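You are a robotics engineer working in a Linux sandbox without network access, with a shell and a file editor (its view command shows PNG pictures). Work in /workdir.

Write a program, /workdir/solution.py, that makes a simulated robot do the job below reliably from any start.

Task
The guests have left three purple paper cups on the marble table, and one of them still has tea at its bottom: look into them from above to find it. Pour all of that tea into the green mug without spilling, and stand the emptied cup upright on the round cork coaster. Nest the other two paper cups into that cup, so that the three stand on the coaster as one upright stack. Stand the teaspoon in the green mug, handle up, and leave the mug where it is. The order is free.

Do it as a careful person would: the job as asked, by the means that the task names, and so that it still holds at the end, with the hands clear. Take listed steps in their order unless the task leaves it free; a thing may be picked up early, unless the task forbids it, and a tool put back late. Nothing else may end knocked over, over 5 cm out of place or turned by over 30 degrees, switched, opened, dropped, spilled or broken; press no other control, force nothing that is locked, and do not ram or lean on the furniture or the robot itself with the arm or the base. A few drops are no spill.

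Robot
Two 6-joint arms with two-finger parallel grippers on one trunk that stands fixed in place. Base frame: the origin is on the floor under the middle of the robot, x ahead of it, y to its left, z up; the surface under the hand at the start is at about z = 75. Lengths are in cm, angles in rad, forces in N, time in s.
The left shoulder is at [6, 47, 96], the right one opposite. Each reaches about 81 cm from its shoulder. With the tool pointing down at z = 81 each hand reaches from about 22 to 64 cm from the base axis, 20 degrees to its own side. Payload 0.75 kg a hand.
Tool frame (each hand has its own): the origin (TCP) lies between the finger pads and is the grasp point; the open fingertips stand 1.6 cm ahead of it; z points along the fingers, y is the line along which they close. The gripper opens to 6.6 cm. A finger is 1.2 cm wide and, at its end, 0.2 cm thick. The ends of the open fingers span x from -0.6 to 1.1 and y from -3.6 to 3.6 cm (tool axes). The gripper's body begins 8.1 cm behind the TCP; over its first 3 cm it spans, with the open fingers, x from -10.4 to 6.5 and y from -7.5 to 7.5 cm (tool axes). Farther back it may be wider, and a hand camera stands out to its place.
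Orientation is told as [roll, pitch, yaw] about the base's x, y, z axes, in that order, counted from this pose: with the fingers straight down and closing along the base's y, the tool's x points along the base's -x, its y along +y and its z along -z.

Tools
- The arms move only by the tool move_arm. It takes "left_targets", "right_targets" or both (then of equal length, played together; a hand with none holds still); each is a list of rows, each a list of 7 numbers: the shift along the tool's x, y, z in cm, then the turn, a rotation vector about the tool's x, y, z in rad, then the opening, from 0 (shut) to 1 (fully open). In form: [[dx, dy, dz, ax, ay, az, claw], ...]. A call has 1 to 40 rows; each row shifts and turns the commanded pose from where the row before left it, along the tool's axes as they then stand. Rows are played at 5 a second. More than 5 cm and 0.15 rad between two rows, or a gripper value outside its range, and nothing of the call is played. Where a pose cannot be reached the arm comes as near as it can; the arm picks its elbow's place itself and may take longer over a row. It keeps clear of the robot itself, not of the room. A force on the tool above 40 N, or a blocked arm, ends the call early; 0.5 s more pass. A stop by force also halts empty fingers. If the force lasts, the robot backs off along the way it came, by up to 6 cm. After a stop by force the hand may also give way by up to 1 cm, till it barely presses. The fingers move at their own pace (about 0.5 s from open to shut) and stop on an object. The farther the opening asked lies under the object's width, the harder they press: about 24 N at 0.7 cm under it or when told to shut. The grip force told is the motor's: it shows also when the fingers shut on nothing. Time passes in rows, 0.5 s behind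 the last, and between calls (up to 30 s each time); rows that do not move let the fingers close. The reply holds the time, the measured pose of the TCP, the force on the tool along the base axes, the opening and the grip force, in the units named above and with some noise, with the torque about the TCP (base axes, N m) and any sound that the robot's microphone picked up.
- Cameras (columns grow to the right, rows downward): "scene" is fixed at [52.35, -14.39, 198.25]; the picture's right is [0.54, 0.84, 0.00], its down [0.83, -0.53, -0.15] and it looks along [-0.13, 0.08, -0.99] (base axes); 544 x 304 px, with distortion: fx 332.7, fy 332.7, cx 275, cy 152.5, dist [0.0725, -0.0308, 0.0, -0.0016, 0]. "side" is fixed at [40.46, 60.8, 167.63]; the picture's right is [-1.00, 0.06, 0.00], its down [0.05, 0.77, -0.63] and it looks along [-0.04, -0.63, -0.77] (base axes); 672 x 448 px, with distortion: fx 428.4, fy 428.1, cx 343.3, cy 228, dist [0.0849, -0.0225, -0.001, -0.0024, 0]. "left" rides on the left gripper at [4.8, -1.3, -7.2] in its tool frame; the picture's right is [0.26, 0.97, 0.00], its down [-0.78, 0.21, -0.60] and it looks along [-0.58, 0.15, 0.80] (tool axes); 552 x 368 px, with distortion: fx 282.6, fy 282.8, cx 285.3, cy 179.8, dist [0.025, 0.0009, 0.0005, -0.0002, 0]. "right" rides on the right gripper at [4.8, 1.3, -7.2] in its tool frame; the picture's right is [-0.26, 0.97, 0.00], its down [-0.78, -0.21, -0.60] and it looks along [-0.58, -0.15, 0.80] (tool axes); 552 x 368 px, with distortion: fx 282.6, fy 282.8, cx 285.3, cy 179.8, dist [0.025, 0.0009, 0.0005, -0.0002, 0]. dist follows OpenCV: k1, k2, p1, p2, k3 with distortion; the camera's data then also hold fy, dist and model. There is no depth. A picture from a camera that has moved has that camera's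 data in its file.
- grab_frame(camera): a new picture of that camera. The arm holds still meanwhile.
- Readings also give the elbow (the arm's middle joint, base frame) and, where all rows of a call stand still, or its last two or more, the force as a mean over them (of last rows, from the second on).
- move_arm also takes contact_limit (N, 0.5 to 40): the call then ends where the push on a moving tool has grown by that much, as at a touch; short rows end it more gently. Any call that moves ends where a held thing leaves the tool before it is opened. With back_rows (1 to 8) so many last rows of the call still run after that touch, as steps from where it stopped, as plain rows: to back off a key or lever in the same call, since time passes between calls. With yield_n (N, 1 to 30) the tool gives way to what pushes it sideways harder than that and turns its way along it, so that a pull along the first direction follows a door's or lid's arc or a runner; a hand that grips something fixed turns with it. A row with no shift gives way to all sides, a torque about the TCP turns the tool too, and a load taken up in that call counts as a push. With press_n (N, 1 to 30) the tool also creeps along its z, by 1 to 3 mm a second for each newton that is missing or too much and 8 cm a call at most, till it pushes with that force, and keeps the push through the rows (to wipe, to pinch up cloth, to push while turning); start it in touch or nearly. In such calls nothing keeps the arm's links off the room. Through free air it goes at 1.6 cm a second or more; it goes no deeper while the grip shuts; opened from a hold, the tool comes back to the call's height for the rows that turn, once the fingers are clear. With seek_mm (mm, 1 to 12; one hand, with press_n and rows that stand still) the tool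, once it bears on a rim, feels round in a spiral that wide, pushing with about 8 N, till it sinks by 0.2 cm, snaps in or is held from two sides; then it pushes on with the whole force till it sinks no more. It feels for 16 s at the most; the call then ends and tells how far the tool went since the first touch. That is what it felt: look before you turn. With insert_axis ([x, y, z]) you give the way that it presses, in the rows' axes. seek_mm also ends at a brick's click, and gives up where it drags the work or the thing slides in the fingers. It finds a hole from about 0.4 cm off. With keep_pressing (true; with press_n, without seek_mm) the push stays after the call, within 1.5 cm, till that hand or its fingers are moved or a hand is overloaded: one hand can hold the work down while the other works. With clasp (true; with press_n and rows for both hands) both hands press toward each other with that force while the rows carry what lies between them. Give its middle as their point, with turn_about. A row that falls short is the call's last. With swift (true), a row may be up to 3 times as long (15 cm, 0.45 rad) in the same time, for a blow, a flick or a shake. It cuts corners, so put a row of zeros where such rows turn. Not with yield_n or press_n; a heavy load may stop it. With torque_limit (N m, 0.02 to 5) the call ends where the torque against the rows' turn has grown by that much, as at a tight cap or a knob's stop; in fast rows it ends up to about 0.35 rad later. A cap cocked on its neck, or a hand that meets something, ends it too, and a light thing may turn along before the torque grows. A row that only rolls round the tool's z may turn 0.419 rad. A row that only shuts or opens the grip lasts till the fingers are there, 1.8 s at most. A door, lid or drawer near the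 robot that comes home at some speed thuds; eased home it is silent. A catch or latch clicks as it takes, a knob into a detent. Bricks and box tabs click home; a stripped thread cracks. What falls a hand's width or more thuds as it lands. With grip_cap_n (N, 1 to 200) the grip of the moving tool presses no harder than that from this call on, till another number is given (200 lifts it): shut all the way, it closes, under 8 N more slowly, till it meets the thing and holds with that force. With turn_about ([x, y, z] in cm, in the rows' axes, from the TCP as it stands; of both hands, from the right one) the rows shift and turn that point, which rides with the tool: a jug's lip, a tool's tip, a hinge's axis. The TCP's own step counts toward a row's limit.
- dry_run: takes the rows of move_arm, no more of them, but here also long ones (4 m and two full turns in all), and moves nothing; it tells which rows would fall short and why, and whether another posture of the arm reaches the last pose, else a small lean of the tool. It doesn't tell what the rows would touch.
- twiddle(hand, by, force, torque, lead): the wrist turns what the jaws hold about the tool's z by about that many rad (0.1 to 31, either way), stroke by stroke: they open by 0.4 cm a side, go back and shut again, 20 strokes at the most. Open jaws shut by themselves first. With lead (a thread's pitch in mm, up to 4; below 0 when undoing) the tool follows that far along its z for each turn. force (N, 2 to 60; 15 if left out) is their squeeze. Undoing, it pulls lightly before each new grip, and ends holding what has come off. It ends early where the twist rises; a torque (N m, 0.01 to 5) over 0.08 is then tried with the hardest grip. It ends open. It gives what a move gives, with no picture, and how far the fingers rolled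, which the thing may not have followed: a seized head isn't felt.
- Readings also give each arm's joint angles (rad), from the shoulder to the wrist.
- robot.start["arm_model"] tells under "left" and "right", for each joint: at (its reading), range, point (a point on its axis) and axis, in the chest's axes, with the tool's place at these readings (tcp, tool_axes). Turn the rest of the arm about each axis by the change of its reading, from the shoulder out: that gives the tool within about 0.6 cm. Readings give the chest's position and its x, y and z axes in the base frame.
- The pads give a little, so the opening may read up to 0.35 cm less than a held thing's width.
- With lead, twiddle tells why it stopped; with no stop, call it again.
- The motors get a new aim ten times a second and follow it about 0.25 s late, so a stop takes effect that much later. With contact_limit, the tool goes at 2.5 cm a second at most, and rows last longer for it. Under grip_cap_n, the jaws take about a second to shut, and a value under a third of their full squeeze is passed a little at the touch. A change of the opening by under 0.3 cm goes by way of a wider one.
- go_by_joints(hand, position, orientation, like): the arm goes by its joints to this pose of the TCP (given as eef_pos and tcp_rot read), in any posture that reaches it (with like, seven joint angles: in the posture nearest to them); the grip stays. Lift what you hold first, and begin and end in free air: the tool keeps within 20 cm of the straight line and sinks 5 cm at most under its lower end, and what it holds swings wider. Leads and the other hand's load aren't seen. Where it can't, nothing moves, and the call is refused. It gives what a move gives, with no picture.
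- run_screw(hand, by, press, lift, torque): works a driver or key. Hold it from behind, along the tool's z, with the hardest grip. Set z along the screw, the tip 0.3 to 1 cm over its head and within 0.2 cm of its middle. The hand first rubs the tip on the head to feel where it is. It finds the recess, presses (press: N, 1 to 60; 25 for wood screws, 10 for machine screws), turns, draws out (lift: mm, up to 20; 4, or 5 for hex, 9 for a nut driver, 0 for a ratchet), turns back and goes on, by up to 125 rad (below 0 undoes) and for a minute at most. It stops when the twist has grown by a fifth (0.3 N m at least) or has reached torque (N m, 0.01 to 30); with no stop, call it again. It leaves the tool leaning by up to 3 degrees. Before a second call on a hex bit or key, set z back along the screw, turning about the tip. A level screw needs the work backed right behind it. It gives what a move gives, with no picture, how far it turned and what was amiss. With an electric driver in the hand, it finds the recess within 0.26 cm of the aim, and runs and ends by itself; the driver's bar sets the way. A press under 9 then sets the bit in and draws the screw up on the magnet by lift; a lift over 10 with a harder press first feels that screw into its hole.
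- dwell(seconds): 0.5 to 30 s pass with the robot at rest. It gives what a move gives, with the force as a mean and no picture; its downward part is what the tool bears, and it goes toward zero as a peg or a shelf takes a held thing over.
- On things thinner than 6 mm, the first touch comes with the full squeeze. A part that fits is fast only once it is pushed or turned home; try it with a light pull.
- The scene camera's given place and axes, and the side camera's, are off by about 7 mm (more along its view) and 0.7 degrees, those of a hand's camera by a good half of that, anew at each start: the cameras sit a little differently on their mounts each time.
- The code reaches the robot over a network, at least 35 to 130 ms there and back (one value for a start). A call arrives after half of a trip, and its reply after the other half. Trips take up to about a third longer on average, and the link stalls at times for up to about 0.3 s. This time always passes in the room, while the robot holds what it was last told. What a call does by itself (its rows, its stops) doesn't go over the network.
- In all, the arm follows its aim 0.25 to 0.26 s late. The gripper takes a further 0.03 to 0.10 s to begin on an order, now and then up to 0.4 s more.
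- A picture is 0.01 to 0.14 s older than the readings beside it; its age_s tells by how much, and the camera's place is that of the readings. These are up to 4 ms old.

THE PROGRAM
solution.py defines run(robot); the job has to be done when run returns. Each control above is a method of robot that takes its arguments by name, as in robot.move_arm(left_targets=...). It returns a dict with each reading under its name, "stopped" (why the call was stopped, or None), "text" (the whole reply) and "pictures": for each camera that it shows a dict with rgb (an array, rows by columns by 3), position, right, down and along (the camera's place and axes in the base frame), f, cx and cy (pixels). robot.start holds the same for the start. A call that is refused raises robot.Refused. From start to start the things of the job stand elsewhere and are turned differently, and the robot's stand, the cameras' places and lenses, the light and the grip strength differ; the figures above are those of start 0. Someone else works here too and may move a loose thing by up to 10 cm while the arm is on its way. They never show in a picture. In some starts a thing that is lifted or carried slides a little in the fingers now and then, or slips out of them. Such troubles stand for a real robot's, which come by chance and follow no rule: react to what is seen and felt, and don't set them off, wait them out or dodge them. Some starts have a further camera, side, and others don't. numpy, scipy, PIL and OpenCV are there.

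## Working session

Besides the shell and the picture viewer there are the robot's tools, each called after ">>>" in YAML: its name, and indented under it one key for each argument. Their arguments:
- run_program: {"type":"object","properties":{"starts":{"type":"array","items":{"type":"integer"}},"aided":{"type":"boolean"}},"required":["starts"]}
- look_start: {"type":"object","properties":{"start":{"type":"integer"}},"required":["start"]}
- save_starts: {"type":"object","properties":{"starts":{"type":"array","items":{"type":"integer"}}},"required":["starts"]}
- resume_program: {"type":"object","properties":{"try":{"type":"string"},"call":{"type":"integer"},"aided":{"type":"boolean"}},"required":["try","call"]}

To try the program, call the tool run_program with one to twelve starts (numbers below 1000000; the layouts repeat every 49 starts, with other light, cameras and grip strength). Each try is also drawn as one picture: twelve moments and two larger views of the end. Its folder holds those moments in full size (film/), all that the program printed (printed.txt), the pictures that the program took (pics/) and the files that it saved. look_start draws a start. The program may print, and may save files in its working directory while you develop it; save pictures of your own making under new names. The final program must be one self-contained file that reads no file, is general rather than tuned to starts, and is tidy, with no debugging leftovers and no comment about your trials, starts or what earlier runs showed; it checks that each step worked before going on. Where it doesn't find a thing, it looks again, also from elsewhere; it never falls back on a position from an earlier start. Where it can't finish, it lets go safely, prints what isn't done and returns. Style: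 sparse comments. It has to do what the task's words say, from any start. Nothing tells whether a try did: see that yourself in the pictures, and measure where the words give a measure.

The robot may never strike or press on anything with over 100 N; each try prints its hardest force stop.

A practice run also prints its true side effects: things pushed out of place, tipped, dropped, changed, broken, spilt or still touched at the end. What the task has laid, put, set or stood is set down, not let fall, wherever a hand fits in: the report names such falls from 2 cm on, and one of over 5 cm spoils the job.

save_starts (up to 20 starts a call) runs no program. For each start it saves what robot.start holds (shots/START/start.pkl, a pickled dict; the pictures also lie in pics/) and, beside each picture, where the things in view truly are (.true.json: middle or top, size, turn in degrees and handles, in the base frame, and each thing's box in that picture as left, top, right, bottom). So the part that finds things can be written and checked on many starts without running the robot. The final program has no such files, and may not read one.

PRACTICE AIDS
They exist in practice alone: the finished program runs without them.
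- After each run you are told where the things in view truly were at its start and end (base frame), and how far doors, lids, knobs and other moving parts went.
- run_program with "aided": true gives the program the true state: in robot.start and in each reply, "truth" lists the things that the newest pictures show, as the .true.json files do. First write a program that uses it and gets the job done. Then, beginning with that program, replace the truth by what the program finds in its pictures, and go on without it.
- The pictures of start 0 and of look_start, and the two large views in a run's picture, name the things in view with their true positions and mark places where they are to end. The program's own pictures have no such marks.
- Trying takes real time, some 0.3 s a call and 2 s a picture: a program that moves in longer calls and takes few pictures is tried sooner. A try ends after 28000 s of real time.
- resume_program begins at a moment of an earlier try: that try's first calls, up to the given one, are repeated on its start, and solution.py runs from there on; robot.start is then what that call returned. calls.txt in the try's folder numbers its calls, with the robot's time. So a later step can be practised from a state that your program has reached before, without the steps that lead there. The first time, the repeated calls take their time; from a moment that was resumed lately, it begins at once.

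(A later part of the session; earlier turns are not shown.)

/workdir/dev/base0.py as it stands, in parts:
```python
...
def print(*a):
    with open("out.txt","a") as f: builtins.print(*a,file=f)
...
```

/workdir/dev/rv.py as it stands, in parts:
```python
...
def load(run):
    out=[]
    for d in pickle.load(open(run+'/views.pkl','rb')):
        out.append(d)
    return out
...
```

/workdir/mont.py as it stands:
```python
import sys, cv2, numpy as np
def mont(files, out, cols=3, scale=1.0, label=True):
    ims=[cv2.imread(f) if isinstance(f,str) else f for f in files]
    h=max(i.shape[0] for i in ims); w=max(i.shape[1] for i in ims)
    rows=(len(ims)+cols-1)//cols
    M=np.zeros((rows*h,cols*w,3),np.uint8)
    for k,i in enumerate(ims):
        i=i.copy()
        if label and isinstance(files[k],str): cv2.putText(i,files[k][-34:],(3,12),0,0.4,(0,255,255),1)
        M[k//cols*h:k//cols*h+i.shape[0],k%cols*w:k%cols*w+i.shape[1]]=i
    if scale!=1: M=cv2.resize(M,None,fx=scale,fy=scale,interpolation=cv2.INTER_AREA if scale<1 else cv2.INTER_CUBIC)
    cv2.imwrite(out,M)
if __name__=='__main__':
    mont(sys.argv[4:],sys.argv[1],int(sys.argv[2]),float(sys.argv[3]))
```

>>> run_program:
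  starts: [0,1,2,3,4,5]
  aided: true

```text
start 0: the program ran to its end; ended at 347 s after 200 calls; force stops 0; side effects: none; picture: runs/007_start0/film.png
truly, at the start (base frame, cm): used paper cup middle [39.8, -1.3, 82.7], turned -71.0 degrees; mug middle [40.4, -18.5, 79.7], turned 87.0 degrees; coaster top [33.0, 15.1, 75.6], turned -134.0 degrees; used paper cup middle [55.4, 8.2, 82.7], turned 87.0 degrees; used paper cup middle [46.4, 30.4, 82.7], turned 56.0 degrees; cup far top [55.4, 8.2, 75.9], turned 87.0 degrees; teaspoon middle [45.4, -54.3, 75.7], turned 117.0 degrees; mug green top [40.3, -20.3, 75.7], turned 87.0 degrees; coaster middle [33.0, 15.1, 75.3], turned -134.0 degrees
truly, at the end (base frame, cm): used paper cup middle [32.6, 15.1, 83.3], turned -69.0 degrees; mug middle [40.4, -18.5, 79.7], turned 87.0 degrees; coaster top [33.0, 15.1, 75.6], turned -134.0 degrees; used paper cup middle [32.6, 15.1, 84.7], turned 21.0 degrees; cup near top [32.6, 15.1, 76.5], turned -69.0 degrees; used paper cup middle [32.6, 15.1, 86.0], turned 75.0 degrees; cup right top [32.6, 15.1, 77.8], turned 21.0 degrees; teaspoon middle [41.8, -22.2, 82.2], turned 113.0 degrees; mug green top [40.3, -20.3, 75.7], turned 87.0 degrees

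start 1: the program ran to its end; ended at 361 s after 204 calls; force stops 0; side effects: none; picture: runs/007_start1/film.png
truly, at the start (base frame, cm): used paper cup middle [38.3, 18.8, 82.7], turned -175.0 degrees; mug middle [43.9, -2.6, 79.7], turned -53.0 degrees; coaster top [33.2, 43.0, 75.6], turned 83.0 degrees; used paper cup middle [61.3, 26.9, 82.7], turned 66.0 degrees; used paper cup middle [46.4, 35.6, 82.7], turned 70.0 degrees; cup far top [61.3, 26.9, 75.9], turned 66.0 degrees; teaspoon middle [39.9, -43.9, 75.7], turned 145.0 degrees; mug green top [42.8, -1.2, 75.7], turned -53.0 degrees; coaster middle [33.2, 43.0, 75.3], turned 83.0 degrees
truly, at the end (base frame, cm): used paper cup middle [33.4, 42.9, 83.3], turned -126.0 degrees; mug middle [43.9, -2.6, 79.7], turned -53.0 degrees; coaster top [33.2, 43.0, 75.6], turned 83.0 degrees; used paper cup middle [33.4, 42.9, 85.1], turned 84.0 degrees; cup near top [33.4, 42.9, 76.5], turned -126.0 degrees; used paper cup middle [33.4, 42.9, 86.9], turned 113.0 degrees; cup right top [33.4, 42.9, 78.2], turned 84.0 degrees; teaspoon middle [45.2, -0.9, 82.2], turned -173.0 degrees; mug green top [42.8, -1.2, 75.7], turned -53.0 degrees; coaster middle [33.2, 43.0, 75.3], turned 83.0 degrees

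start 2: the program ran to its end; ended at 96 s after 44 calls; force stops 0; side effects: cup near is still touched; picture: runs/007_start2/film.png
truly, at the start (base frame, cm): used paper cup middle [31.3, 15.8, 82.7], turned -20.0 degrees; mug middle [36.0, 1.5, 79.7], turned -47.0 degrees; coaster top [34.1, 30.7, 75.6], turned 99.0 degrees; used paper cup middle [55.1, 31.1, 82.7], turned -1.0 degrees; used paper cup middle [42.2, 45.7, 82.7], turned 126.0 degrees; cup far top [55.1, 31.1, 75.9], turned -1.0 degrees; teaspoon middle [29.8, -45.3, 75.7], turned -100.0 degrees; mug green top [34.8, 2.8, 75.7], turned -47.0 degrees; coaster middle [34.1, 30.7, 75.3], turned 99.0 degrees
truly, at the end (base frame, cm): used paper cup middle [31.0, 16.1, 84.8], turned -18.0 degrees; mug middle [36.0, 1.5, 79.7], turned -47.0 degrees; coaster top [34.1, 30.7, 75.6], turned 99.0 degrees; used paper cup middle [55.1, 31.1, 82.7], turned -1.0 degrees; cup near top [31.0, 16.3, 78.0], turned -18.0 degrees; used paper cup middle [42.2, 45.7, 82.7], turned 126.0 degrees; cup far top [55.1, 31.1, 75.9], turned -1.0 degrees; teaspoon middle [29.8, -45.3, 75.7], turned -100.0 degrees; mug green top [34.8, 2.8, 75.7], turned -47.0 degrees; coaster middle [34.1, 30.7, 75.3], turned 99.0 degrees
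CRASH )
  File "solution.py", line 766, in upright_path
    return self.first_clear(paths, effort)[1:]
           ~~~~~~~~~~~~~~~~^^^^^^^^^^^^^^^
  File "solution.py", line 735, in first_clear
    raise Setback(f"the {self.hand} arm finds no clear way")
<run_path>.Setback: the left arm finds no clear way

start 3: the program ran to its end; ended at 92 s after 46 calls; force stops 0; side effects: cup near is still touched; picture: runs/007_start3/film.png
truly, at the start (base frame, cm): used paper cup middle [32.7, 16.2, 82.7], turned -97.0 degrees; mug middle [35.6, 1.6, 79.7], turned 169.0 degrees; coaster top [44.6, 36.7, 75.6], turned -110.0 degrees; used paper cup middle [59.7, 28.1, 82.7], turned 101.0 degrees; cup near top [32.7, 16.2, 75.9], turned -97.0 degrees; used paper cup middle [40.4, 50.9, 82.7], turned 69.0 degrees; cup far top [59.7, 28.1, 75.9], turned 101.0 degrees; teaspoon middle [39.4, -40.9, 75.7], turned -45.0 degrees; mug green top [37.4, 1.3, 75.7], turned 169.0 degrees; coaster middle [44.6, 36.7, 75.3], turned -110.0 degrees
truly, at the end (base frame, cm): used paper cup middle [32.5, 16.3, 84.9], turned -98.0 degrees; mug middle [35.6, 1.6, 79.7], turned 169.0 degrees; coaster top [44.6, 36.7, 75.6], turned -110.0 degrees; used paper cup middle [59.7, 28.1, 82.7], turned 101.0 degrees; cup near top [32.4, 16.3, 78.0], turned -98.0 degrees; used paper cup middle [40.4, 50.9, 82.7], turned 69.0 degrees; cup far top [59.7, 28.1, 75.9], turned 101.0 degrees; teaspoon middle [39.4, -40.9, 75.7], turned -45.0 degrees; mug green top [37.4, 1.3, 75.7], turned 169.0 degrees; coaster middle [44.6, 36.7, 75.3], turned -110.0 degrees
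CRASH )
  File "solution.py", line 766, in upright_path
    return self.first_clear(paths, effort)[1:]
           ~~~~~~~~~~~~~~~~^^^^^^^^^^^^^^^
  File "solution.py", line 735, in first_clear
    raise Setback(f"the {self.hand} arm finds no clear way")
<run_path>.Setback: the left arm finds no clear way

start 4: the program ran to its end; ended at 93 s after 45 calls; force stops 0; side effects: cup near is still touched; picture: runs/007_start4/film.png
truly, at the start (base frame, cm): used paper cup middle [37.0, 17.7, 82.7], turned 59.0 degrees; mug middle [36.6, -3.2, 79.7], turned -58.0 degrees; coaster top [32.2, 33.4, 75.6], turned -30.0 degrees; used paper cup middle [58.3, 25.0, 82.7], turned 144.0 degrees; used paper cup middle [38.7, 48.6, 82.7], turned -48.0 degrees; cup far top [58.3, 25.0, 75.9], turned 144.0 degrees; teaspoon middle [40.3, -32.6, 75.7], turned 121.0 degrees; mug green top [35.6, -1.7, 75.7], turned -58.0 degrees; coaster middle [32.2, 33.4, 75.3], turned -30.0 degrees
truly, at the end (base frame, cm): used paper cup middle [36.8, 17.6, 84.8], turned 60.0 degrees; mug middle [36.6, -3.2, 79.7], turned -58.0 degrees; coaster top [32.2, 33.4, 75.6], turned -30.0 degrees; used paper cup middle [58.3, 25.0, 82.7], turned 144.0 degrees; cup near top [36.8, 17.6, 78.0], turned 60.0 degrees; used paper cup middle [38.7, 48.6, 82.7], turned -48.0 degrees; cup far top [58.3, 25.0, 75.9], turned 144.0 degrees; teaspoon middle [40.3, -32.6, 75.7], turned 121.0 degrees; mug green top [35.6, -1.7, 75.7], turned -58.0 degrees; coaster middle [32.2, 33.4, 75.3], turned -30.0 degrees
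CRASH )
  File "solution.py", line 766, in upright_path
    return self.first_clear(paths, effort)[1:]
           ~~~~~~~~~~~~~~~~^^^^^^^^^^^^^^^
  File "solution.py", line 735, in first_clear
    raise Setback(f"the {self.hand} arm finds no clear way")
<run_path>.Setback: the left arm finds no clear way

start 5: the program ran to its end; ended at 134 s after 67 calls; force stops 0; side effects: cup near tipped; cup near is still touched; picture: runs/007_start5/film.png
truly, at the start (base frame, cm): used paper cup middle [36.1, 7.9, 82.7], turned 20.0 degrees; mug middle [25.3, -11.6, 79.7], turned -85.0 degrees; coaster top [28.4, 25.0, 75.6], turned 25.0 degrees; used paper cup middle [61.7, 21.6, 82.7], turned 37.0 degrees; used paper cup middle [41.3, 40.2, 82.7], turned 104.0 degrees; cup far top [61.7, 21.6, 75.9], turned 37.0 degrees; teaspoon middle [44.8, -47.5, 75.7], turned -74.0 degrees; mug green top [25.1, -9.8, 75.7], turned -85.0 degrees; coaster middle [28.4, 25.0, 75.3], turned 25.0 degrees
truly, at the end (base frame, cm): used paper cup middle [34.6, -13.6, 93.4], turned 68.0 degrees; mug middle [25.3, -11.6, 79.7], turned -85.0 degrees; coaster top [28.4, 25.0, 75.6], turned 25.0 degrees; used paper cup middle [61.7, 21.6, 82.7], turned 37.0 degrees; cup near top [40.5, -16.0, 96.0], turned 68.0 degrees; used paper cup middle [41.3, 40.2, 82.7], turned 104.0 degrees; cup far top [61.7, 21.6, 75.9], turned 37.0 degrees; teaspoon middle [44.8, -47.5, 75.7], turned -74.0 degrees; mug green top [25.1, -9.8, 75.7], turned -85.0 degrees; coaster middle [28.4, 25.0, 75.3], turned 25.0 degrees
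CRASH ^^^^^^^^^^^^^^^^^^^^^^^^^^^^^^^^^^^^^^^^^^^^^^^^^^^^^^^^^^^^^^^^^^^^^^^^^^^^^^^^^^^^^^^^^^^^^
  File "solution.py", line 649, in play
    raise Setback(f"the {self.hand} arm stopped early: {self.readings['stopped'] or 'it fell short'}")
<run_path>.Setback: the right arm stopped early: it fell short
```

```bash
cd /workdir; grep -v settle runs/007_start0/out.txt | cut -c1-250 | tail -75; tail -32 runs/007_start5/out.txt | grep -v '^  *[~F^]' | cut -c1-400; grep -B12 -A2 '!!' runs/007_start5/out.txt | cut -c1-400
```

```text
 48    96   sight scene mug True [41.2 -20.0 75.0] err [0.85 0.39] sur 1.2 seen 1.00 sup 1.00 
 50   101   in hand: pinch [-4.19 0.25 13.93] turned [0.5 -0.1 0.7] tilt 44.4 true 45 err [0.77 0.22 -0.11] open 0.16 24.1
 51   101   sight right mug None [41.2 -20.0 75.0] err [0.85 0.39]  
 52   101   sight scene mug None [41.2 -20.0 75.0] err [0.85 0.39]  
 53   101   sight side mug True [41.2 -20.0 75.0] err [0.85 0.39] sur 0.2 seen 0.33 sup 1.00 
 57   107   in hand: pinch [-4.19 0.25 13.98] turned [-0.3 -0.0 -0.6] tilt 54.8 true 55 err [0.66 0.24 -0.08] open 0.16 24.3
 59   112   in hand: pinch [-4.23 0.25 14.02] turned [0.1 -0.1 0.4] tilt 63.0 true 63 err [0.75 0.30 -0.13] open 0.16 24.3
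 62   118   in hand: pinch [-4.22 0.25 13.96] turned [-0.2 -0.0 -0.3] tilt 71.8 true 72 err [0.70 0.37 -0.09] open 0.16 24.1
 64   123   in hand: pinch [-4.24 0.25 13.99] turned [0.0 0.2 0.3] tilt 79.9 true 80 err [0.63 0.37 -0.07] open 0.13 24.0
 66   127   in hand: pinch [-4.29 0.25 14.00] turned [0.3 0.3 0.3] tilt 88.3 true 88 err [0.69 0.44 -0.08] open 0.11 23.8
 68   130   in hand: pinch [-4.26 0.25 14.00] turned [0.1 0.2 0.2] tilt 98.2 true 98 err [0.77 0.52 -0.05] open 0.11 23.8
 70   133   in hand: pinch [-4.31 0.25 14.00] turned [-0.3 0.0 -0.8] tilt 108.1 true 108 err [0.75 0.56 -0.03] open 0.11 23.5
 73   146   in hand: pinch [-4.17 0.25 13.91] turned [-0.1 -0.3 0.4] tilt 0.2 true 1 err [0.72 0.20 0.04] open 0.11 24.1
 73   146   > carry right 
 74   150   > set_down right  
 77   153    in hand: pinch [-4.27 0.25 13.98] turned [-1.0 -0.7 1.1] tilt 1.4 true 0 err [0.69 0.29 -0.04] open 0.11 23.7
 78   155    > release_cup right
 81   160    sight right cup True [40.3 -0.9 75.0] err [0.64 0.33] sur 0.2 seen 0.74 sup 0.97 
 84   170   sight right cup True [40.3 -0.9 75.0] err [0.62 0.34] sur 0.5 seen 1.00 sup 1.00 
 84   170   tea cup False
 85   174  > stand_on_coaster
 85   174   > pick_cup cup  
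 85   174    plan ('left', 'lean -0.00')
 87   179    sight left cup True [40.4 -0.9 75.0] err [0.67 0.26] sur 1.5 seen 0.75 sup 0.99 
 89   181    in hand: pinch [-4.29 -0.25 14.71] turned [-0.7 0.1 -0.8] tilt 0.6 true 0 err [0.64 0.21 0.10] open 4.0 0.0
 92   186    in hand: pinch [-4.36 -0.25 14.60] turned [0.0 1.5 -0.0] tilt 2.8 true 3 err [0.65 0.23 0.06] open 0.08 23.7
 92   186   > hold_over left coaster  
 92   186    > carry left 
 94   190    in hand: pinch [-4.33 -0.25 14.68] turned [-0.2 -0.1 0.1] tilt 0.3 true 1 err [0.46 0.06 -0.08] open 0.08 24.0
 98   194    sight left coaster None [33.3 15.3 75.0] err [0.34 0.19]  
 99   194    sight scene coaster True [33.3 15.3 75.0] err [0.34 0.20] sur 0.5 seen 0.66 sup 1.00 
 99   194   > set_down left  
102   197    in hand: pinch [-4.35 -0.25 14.64] turned [0.0 0.1 -0.8] tilt 0.1 true 0 err [0.39 0.05 -0.05] open 0.08 24.1
103   198    > release_cup left
106   204    sight left cup True [33.4 15.4 75.6] err [0.38 0.12] sur 0.4 seen 0.75 sup 0.97 ([75.6, 91.1], 0)
106   204  > nest_one
106   204   > pick_cup cup  
106   204    plan ('left', 'lean -0.00')
109   210    sight left cup True [46.5 30.8 75.0] err [0.11 0.38] sur 0.7 seen 0.68 sup 1.00 
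114   216    in hand: pinch [-4.17 -0.25 15.05] turned [-0.8 -0.6 0.8] tilt 0.9 true 0 err [0.23 0.36 0.06] open 4.03 0.0
117   221    in hand: pinch [-4.33 -0.25 15.22] turned [1.3 2.2 -0.9] tilt 2.8 true 4 err [0.11 0.61 -0.09] open 0.14 24.1
117   221   > hold_over left cup  
117   221    > carry left 
119   226    in hand: pinch [-4.27 -0.25 15.11] turned [-0.2 0.8 0.6] tilt 0.4 true 1 err [0.47 0.26 0.02] open 0.14 24.1
122   229    sight left cup None [33.4 15.4 75.6] err [0.37 0.12]  ([75.6, 91.1], 0)
123   229    sight scene cup True [33.3 15.4 75.6] err [0.35 0.11] sur 0.8 seen 0.59 sup 0.96 ([75.6, 91.1], 0)
127   234   in hand: pinch [-4.30 -0.25 15.08] turned [-0.2 -0.1 -1.4] tilt 0.2 true 1 err [0.47 0.14 0.01] open 0.14 24.5
130   238   in hand: pinch [-4.13 -0.25 14.67] turned [0.7 -2.0 2.0] tilt 1.9 true 1 err [0.35 0.31 0.58] open 0.14 23.9
132   241   in hand: pinch [-4.34 -0.25 15.07] turned [-0.5 2.1 -0.6] tilt 2.4 true 3 err [0.41 0.17 -0.01] open 0.14 24.1
133   243   > release_cup left
136   248   sight left cup True [32.9 15.3 76.9] err [0.20 0.16] sur 1.1 seen 0.58 sup 0.96 ([76.9, 92.4], 0)
136   248  > nest_one
136   248   > pick_cup cup  
136   248    plan ('left', 'lean -0.40')
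138   251    sight left cup True [55.9 8.7 75.0] err [0.52 0.49] sur 1.2 seen 0.52 sup 0.92 
140   254    in hand: pinch [-4.25 -0.23 15.07] turned [-0.5 -0.4 -0.2] tilt 0.6 true 0 err [0.53 0.47 0.07] open 3.99 0.0
143   259    in hand: pinch [-4.28 -0.23 14.72] turned [-0.0 1.1 -1.6] tilt 2.6 true 3 err [0.50 0.52 -0.01] open 0.14 23.9
143   259   > hold_over left cup  
143   259    > carry left 
145   265    in hand: pinch [-4.13 -0.23 14.42] turned [-1.6 -1.1 2.3] tilt 2.1 true 1 err [0.36 0.03 0.35] open 0.14 23.7
148   268    sight left cup None [32.9 15.3 76.9] err [0.19 0.16]  ([76.9, 92.4], 0)
149   268    sight scene cup True [33.0 15.2 76.8] err [0.30 0.09] sur 1.6 seen 0.69 sup 0.95 ([76.9, 92.4], 0)
151   269   in hand: pinch [-4.31 -0.23 14.71] turned [1.5 1.2 -2.5] tilt 1.7 true 2 err [0.45 -0.00 -0.00] open 0.14 23.9
158   279   in hand: pinch [-4.28 -0.23 14.68] turned [-0.2 0.3 0.3] tilt 0.7 true 0 err [0.37 0.08 0.00] open 0.14 24.0
160   281   in hand: pinch [-4.29 -0.23 14.71] turned [0.2 -0.1 -0.4] tilt 0.1 true 1 err [0.36 0.07 -0.00] open 0.14 24.1
161   284   > release_cup left
164   289   sight left cup True [33.0 15.3 78.2] err [0.40 0.16] sur 0.6 seen 0.56 sup 0.94 ([78.3, 93.8], 0)
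164   289  > stand_spoon
168   294   spoons ['scene', 'side'] [('[46.7 -53.7]', 120, 0.21), ('[61.5 36.2]', 177, 0.19), ('[26.8 -6.7]', -92, 0.16)] (array([ 45.4, -54.3,  75.7]), 117.0)
172   301   spoons ['right', 'right'] [('[46.8 -54.1]', 119, 0.2), ('[74.6 -67.2]', -178, 0.11), ('[52.8 -34.1]', -15, 0.1)] (array([ 45.4, -54.3,  75.7]), 117.0)
186   324   sight right mug None [41.2 -20.1 75.0] err [0.90 0.31]  
187   324   sight scene mug True [41.2 -20.1 75.0] err [0.91 0.32] sur 1.5 seen 0.76 sup 0.92 
199   344   sight right mug True [41.2 -20.0 75.0] err [0.91 0.33] sur 1.5 seen 1.00 sup 0.98 
199   344   tea mug True
200   347  END real 563 cpu 12 [('r cup', [32.6, 15.1, 83.3], 0, [75.6, 91.1]), ('mug', [40.4, -18.5, 79.7], 0, [75.0, 84.5]), ('r cup', [32.6, 15.1, 84.7], 0, [76.9, 92.4]), ('r cup', [32.6, 15.1, 86.0], 0, [78.3, 93.8]), ('spoon', [41.8, -22.2, 82.
 58   110   settle right [0.16 0.05 0.43] -> [-0.13 0.03 0.06] 1 q [1.1 0.3 1.6 -0.4 1.5 -1.9] F [1 5 4]
 60   114   in hand: pinch [-3.65 0.25 13.40] turned [34.8 -7.0 10.4] tilt 33.7 true 61 err [-3.27 0.09 -1.66] open 0.33 32.6
 61   116   settle right [-2.25 0.38 3.02] -> [0.10 0.26 0.15] 1 q [1.4 0.5 1.8 -1.1 1.5 -1.3] F [1 4 4]
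 63   121   in hand: pinch [-3.59 0.25 13.12] turned [-2.4 -3.8 -1.2] tilt 72.4 true 105 err [-1.13 -0.08 -3.35] open 0.26 33.2
 64   122   settle right [-0.39 0.28 0.52] -> [-0.10 -0.04 0.01] 1 q [1.4 0.6 1.8 -1.1 1.7 -1.2] F [-2 -14 4]
 66   127   in hand: pinch [-3.65 0.25 13.13] turned [6.6 2.5 0.9] tilt 74.8 true 111 err [-1.11 -0.78 -3.90] open 0.26 32.8
 66   127   settle right [0.13 0.28 0.11] -> [0.13 0.28 0.11] 0 q [1.4 0.6 1.7 -1.1 1.8 -1.2] F [1 -10 4]
 67   134   SETBACK pour the right arm stopped early: it fell short
 67   134  Traceback (most recent call last):
    try: _run(_Robot(robot))
    job.pour()
    try: r=f(*a,**k)
    tilt(np.s_[step:step + 2], 0.045 if LAST_DRY_STEP < step < LAST_FLOWING_STEP else 0.12)
    arm.follow(joints_for(arm.hand, path), 6.0, spin)
    self.play(tool_pose(self.hand, np.array(commands)), self.asked_opening if opening is None else opening)
    raise Setback(f"the {self.hand} arm stopped early: {self.readings['stopped'] or 'it fell short'}")
<run_path>.Setback: the right arm stopped early: it fell short

 67   134  END real 172 cpu 6 [('r cup', [34.6, -13.6, 93.4], 112, [86.1, 100.7]), ('mug', [25.3, -11.6, 79.7], 0, [75.0, 84.5]), ('r cup', [61.7, 21.6, 82.7], 0, [75.0, 90.5]), ('r cup', [41.3, 40.2, 82.7], 0, [75.0, 90.5]), ('spoon', [44.8, -47.5, 75.7], 0, [75.0, 76.4]), ('aster', [28.4, 25.0, 75.3], 0, [75.0, 75.6])]
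```

View /workdir/runs/007_start0/film.png

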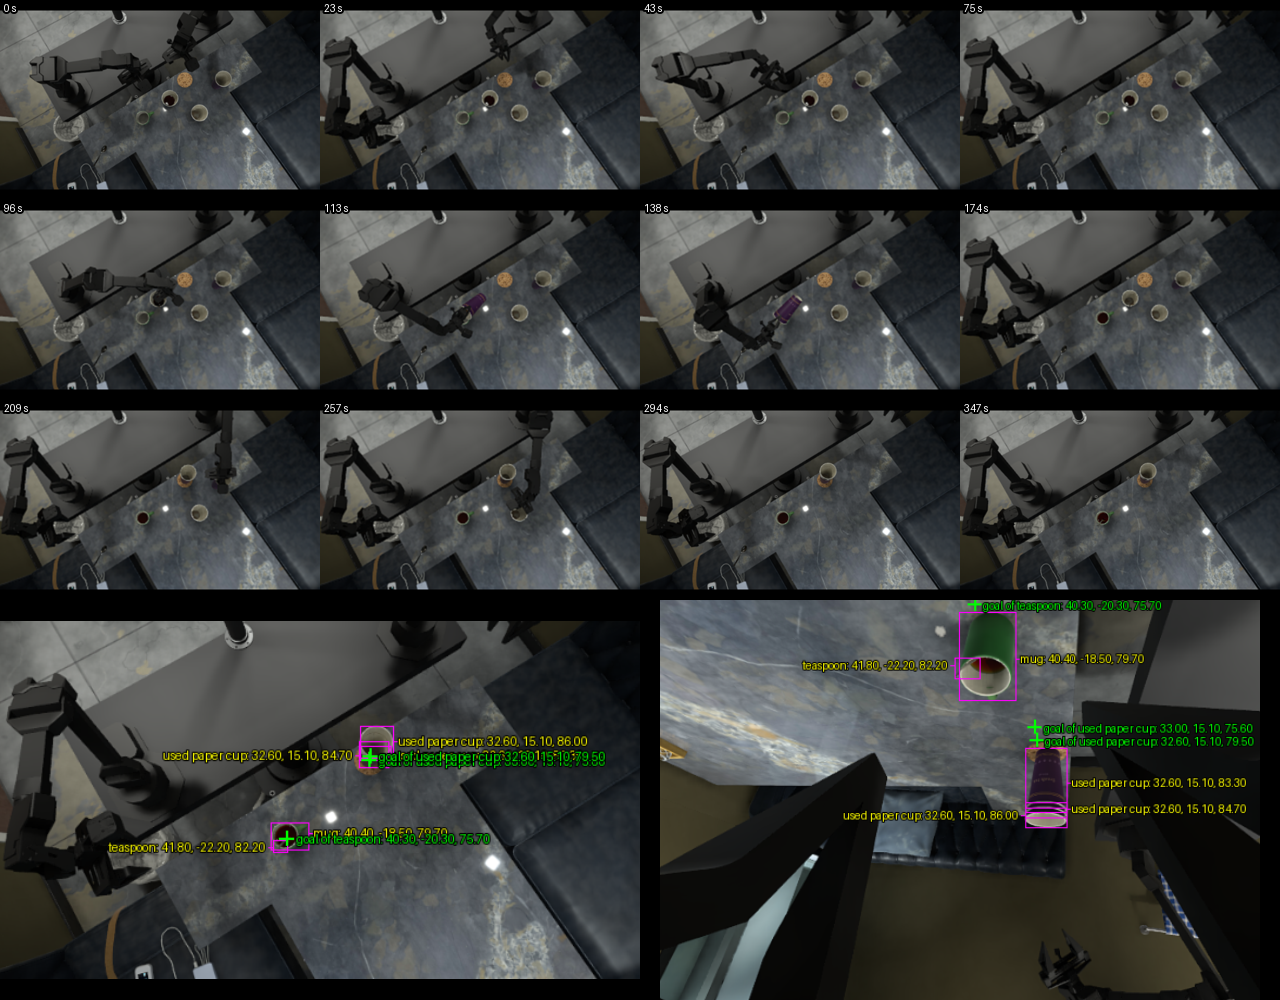

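```bash
cd /workdir && sed -n 1,50p runs/007_start5/out.txt | cut -c1-200; cat runs/007_start5/calls.txt | tail -30 | cut -c1-150; python3 - <<'EOF'
import pickle
L=pickle.load(open('runs/007_start5/log.pkl','rb'))
for i,(n,kw,r) in enumerate(L):
    if i>=42:
        t=[x for x in r.get('truth',[]) if x['name']=='used paper cup'][:1]
        print(i,n,r.get('time'),r.get('right_opening'),[(x['centre'],x['tilt']) for x in t])
print(L[-1][2]['text'])
EOF
```

```text
  0     0  > survey
  4     8   > calibrate left
 14    23   cal left [1.5 0.2 0.2 -5.0 -1.5 0.8 0.1 0.0 -0.1 -0.1] [0.4 0.3 0.4 0.2 0.3 0.3 0.2 0.4 0.2 0.4] [-0.27 -0.20 0.02] [0.16 0.14 0.12] 14
 15    28   > calibrate right
 25    43   cal right [0.2 0.2 -0.5 1.9 -1.9 -3.1 -0.0 -0.1 -0.0 -0.0] [0.2 0.3 0.4 0.1 0.2 0.4 0.2 0.4 0.2 0.3] [0.27 0.05 0.26] [0.14 0.13 0.16] 18
 28    50   sight left cup True [62.1 22.2 75.0] err [0.41 0.56] sur 1.5 seen 1.00 sup 1.00 
 28    50   tea cup False
 31    60   sight left cup True [36.6 8.4 75.0] err [0.50 0.46] sur 1.1 seen 1.00 sup 0.98 
 31    60   tea cup True
 34    68   sight left cup True [41.7 40.7 75.0] err [0.36 0.50] sur 1.9 seen 0.98 sup 1.00 
 34    68   tea cup False
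 35    71  > pour
 38    82   > pick_cup cup  
 38    82    plan ('right', 'lean -0.55')
 39    87    settle right [0.21 -0.06 -0.09] -> [0.21 -0.06 -0.09] 0 q [0.9 0.8 0.8 0.5 1.4 -1.5] F [-17 -23 -3]
 40    87    sight right cup True [36.6 8.4 75.0] err [0.50 0.45] sur 1.5 seen 0.65 sup 1.00 
 41    90    settle right [0.10 -0.01 0.14] -> [0.10 -0.01 0.14] 0 q [0.9 0.8 1.0 0.6 1.2 -1.6] F [4 4 6]
 42    90    in hand: pinch [-4.09 0.21 14.43] turned [0.3 0.5 1.4] tilt 0.3 true 0 err [0.41 0.42 0.09] open 4.0 0.0
 45    94    in hand: pinch [-4.28 0.21 14.00] turned [-0.1 0.6 -4.0] tilt 2.8 true 2 err [0.41 0.43 -0.17] open 0.33 33.1
 45    94   > carry right 
 47    99   in hand: pinch [-4.10 0.21 13.99] turned [1.0 -0.2 -1.0] tilt 2.0 true 3 err [0.75 0.52 -0.07] open 0.33 33.1
 48    99   sight right mug None [25.6 -9.5 75.0] err [0.44 0.24]  
 49    99   sight scene mug True [25.6 -9.5 75.0] err [0.44 0.25] sur 1.0 seen 1.00 sup 1.00 
 51   104   in hand: pinch [-4.08 0.21 13.98] turned [0.1 0.1 0.5] tilt 44.4 true 44 err [0.70 0.43 0.00] open 0.33 33.0
 52   104   sight right mug None [25.6 -9.5 75.0] err [0.44 0.25]  
 53   104   sight scene mug None [25.6 -9.5 75.0] err [0.44 0.25]  
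 54   104   sight side mug True [25.6 -9.5 75.0] err [0.44 0.25] sur 1.0 seen 0.86 sup 0.93 
 55   106   settle right [-0.11 -0.08 -0.61] -> [-0.09 -0.03 -0.03] 1 q [1.0 0.3 1.6 -0.3 1.5 -2.1] F [8 12 -5]
 57   108   in hand: pinch [-4.21 0.21 14.17] turned [-0.9 0.5 1.1] tilt 56.1 true 54 err [0.84 0.38 -0.06] open 0.33 32.8
 58   110   settle right [0.16 0.05 0.43] -> [-0.13 0.03 0.06] 1 q [1.1 0.3 1.6 -0.4 1.5 -1.9] F [1 5 4]
 60   114   in hand: pinch [-3.65 0.25 13.40] turned [34.8 -7.0 10.4] tilt 33.7 true 61 err [-3.27 0.09 -1.66] open 0.33 32.6
 61   116   settle right [-2.25 0.38 3.02] -> [0.10 0.26 0.15] 1 q [1.4 0.5 1.8 -1.1 1.5 -1.3] F [1 4 4]
 63   121   in hand: pinch [-3.59 0.25 13.12] turned [-2.4 -3.8 -1.2] tilt 72.4 true 105 err [-1.13 -0.08 -3.35] open 0.26 33.2
 64   122   settle right [-0.39 0.28 0.52] -> [-0.10 -0.04 0.01] 1 q [1.4 0.6 1.8 -1.1 1.7 -1.2] F [-2 -14 4]
 66   127   in hand: pinch [-3.65 0.25 13.13] turned [6.6 2.5 0.9] tilt 74.8 true 111 err [-1.11 -0.78 -3.90] open 0.26 32.8
 66   127   settle right [0.13 0.28 0.11] -> [0.13 0.28 0.11] 0 q [1.4 0.6 1.7 -1.1 1.8 -1.2] F [1 -10 4]
 67   134   SETBACK pour the right arm stopped early: it fell short
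 67   134  Traceback (most recent call last):
  File "solution.py", line 1408, in run
    try: _run(_Robot(robot))
         ~~~~^^^^^^^^^^^^^^^
  File "solution.py", line 1327, in run
    job.pour()
    ~~~~~~~~^^
  File "solution.py", line 1364, in g
    try: r=f(*a,**k)
           ~^^^^^^^^
  File "solution.py", line 1232, in pour
    tilt(np.s_[step:step + 2], 0.045 if LAST_DRY_STEP < step < LAST_FLOWING_STEP else 0.12)
    ~~~~^^^^^^^^^^^^^^^^^^^^^^^^^^^^^^^^^^^^^^^^^^^^^^^^^^^^^^^^^^^^^^^^^^^^^^^^^^^^^^^^^^^
38 82.4 s move_arm
39 87.1 s move_arm
40 87.2 s grab_frame
41 89.7 s move_arm
42 89.8 s grab_frame
43 92.3 s move_arm
44 94.4 s move_arm
45 94.5 s grab_frame
46 99.0 s move_arm
47 99.1 s grab_frame
48 99.3 s grab_frame
49 99.4 s grab_frame
50 103.9 s move_arm
51 104.0 s grab_frame
52 104.2 s grab_frame
53 104.3 s grab_frame
54 104.5 s grab_frame
55 105.8 s move_arm
56 108.5 s move_arm
57 108.6 s grab_frame
58 109.9 s move_arm
59 114.1 s move_arm
60 114.2 s grab_frame
61 116.5 s move_arm
62 121.2 s move_arm
63 121.3 s grab_frame
64 122.5 s move_arm
65 126.8 s move_arm
66 126.9 s grab_frame
67 133.8 s move_arm
42 grab_frame None None [([36.1, 7.9, 82.7], 0)]
43 move_arm 92.3 0.33 [([36.4, 7.6, 82.8], 1)]
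44 move_arm 94.4 0.33 [([36.0, 7.3, 84.1], 2)]
45 grab_frame None None [([36.1, 7.3, 84.1], 2)]
46 move_arm 99.0 0.33 [([36.5, -16.9, 85.1], 3)]
47 grab_frame None None [([36.4, -16.9, 85.1], 3)]
48 grab_frame None None [([36.4, -16.9, 85.1], 3)]
49 grab_frame None None [([36.4, -16.9, 85.1], 3)]
50 move_arm 103.9 0.33 [([34.3, -15.5, 87.3], 43)]
51 grab_frame None None [([34.3, -15.5, 87.3], 44)]
52 grab_frame None None [([34.3, -15.5, 87.4], 44)]
53 grab_frame None None [([34.3, -15.5, 87.4], 44)]
54 grab_frame None None [([34.3, -15.5, 87.4], 44)]
55 move_arm 105.8 0.33 [([34.3, -15.5, 88.0], 44)]
56 move_arm 108.5 0.33 [([33.7, -14.8, 88.8], 54)]
57 grab_frame None None [([33.7, -14.8, 88.8], 54)]
58 move_arm 109.9 0.33 [([33.4, -14.8, 88.3], 53)]
59 move_arm 114.1 0.33 [([33.3, -14.9, 88.3], 61)]
60 grab_frame None None [([33.3, -14.9, 88.3], 61)]
61 move_arm 116.5 0.26 [([35.7, -13.7, 92.1], 96)]
62 move_arm 121.2 0.26 [([35.0, -13.5, 92.9], 105)]
63 grab_frame None None [([35.0, -13.5, 92.9], 105)]
64 move_arm 122.5 0.26 [([35.2, -14.2, 92.3], 104)]
65 move_arm 126.8 0.26 [([34.7, -13.8, 93.0], 111)]
66 grab_frame None None [([34.7, -13.8, 93.0], 111)]
67 move_arm 133.8 0.26 [([34.6, -13.6, 93.4], 112)]
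time: 133.8
left_eef_pos: [27.58, 45.99, 116.91]
left_tcp_rot: [1.215, 0.796, -3.051]
left_ft_force: [1.0, 2.2, -0.4]
left_torque: [0.01, 0.01, 0.02]
left_opening: 6.6
left_gripper_force: 0.1
left_joint angles: [-0.857, -0.426, 0.0, 2.129, 1.227, 2.018, 2.035]
left_elbow: [1.41, 41.69, 125.8]
right_eef_pos: [27.96, -14.39, 93.46]
right_tcp_rot: [1.417, 1.115, -2.276]
right_ft_force: [-0.1, -7.8, 3.6]
right_torque: [0.17, 0.36, 0.16]
right_opening: 0.26
right_gripper_force: 32.7
right_joint angles: [1.452, 0.646, 0.0, 1.728, -1.192, 1.827, -1.155]
right_elbow: [8.69, -24.4, 116.4]
right joints allow a turn about the tool's z of: [0.0, -1.745]
chest position: [0.01, 0.02, 96.02]
chest axes: [[1.0, 0.0, 0.0], [0.0, 1.0, 0.0], [0.0, 0.0, 1.0]]
```

View /workdir/runs/007_start5/film.png

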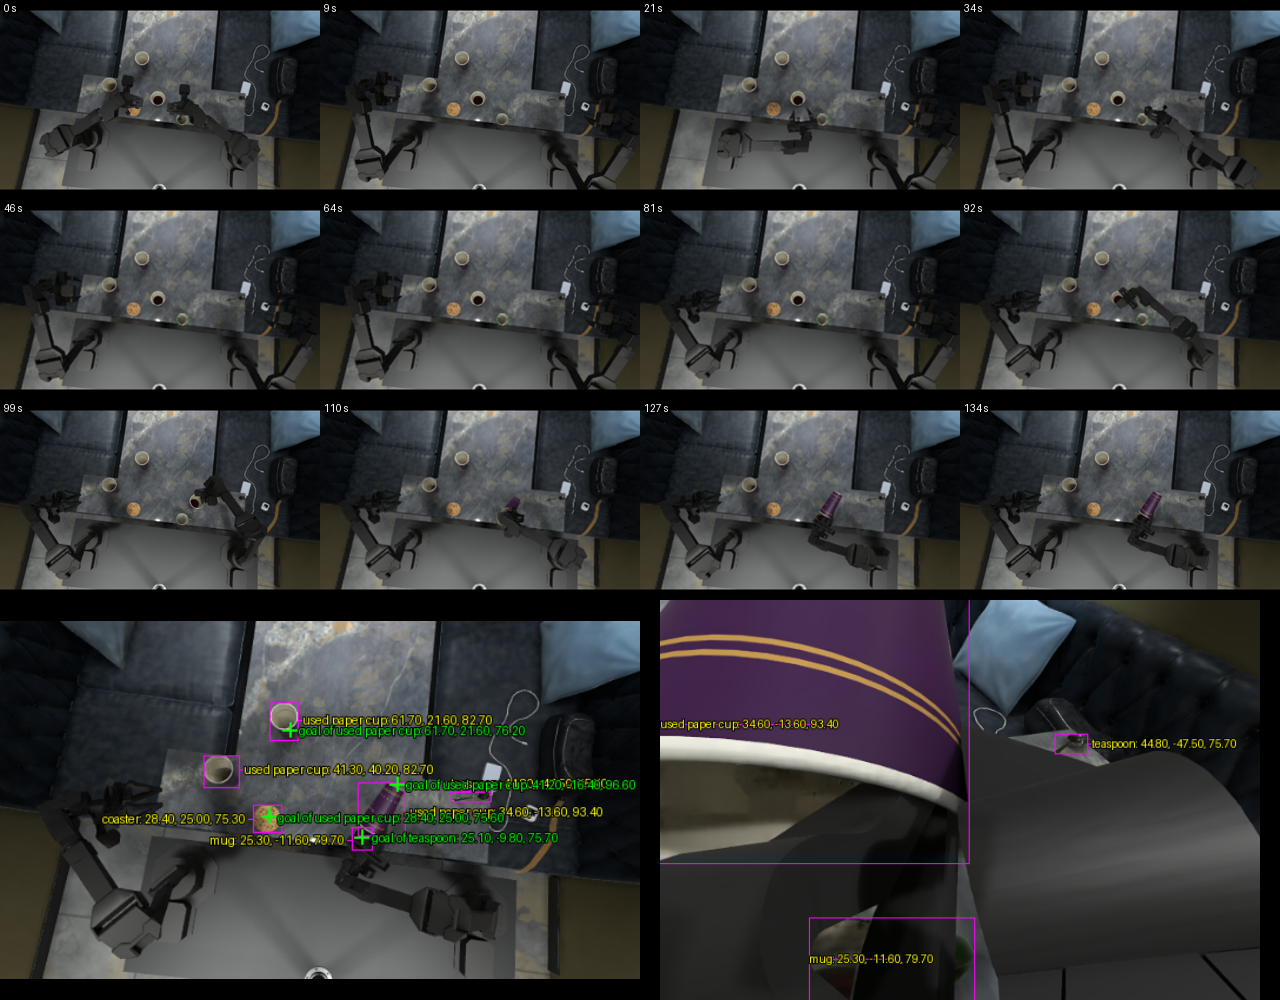

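```bash
cd /workdir && python3 dev/rv.py runs/007_start5 v/a1.png 40 42 45 57 60 63; python3 dev/rv.py runs/007_start0 v/a2.png 127 130 145 122 148 136; python3 mont.py v/a3.png 1 1 v/a1.png v/a2.png
```

```text
(no output)
```

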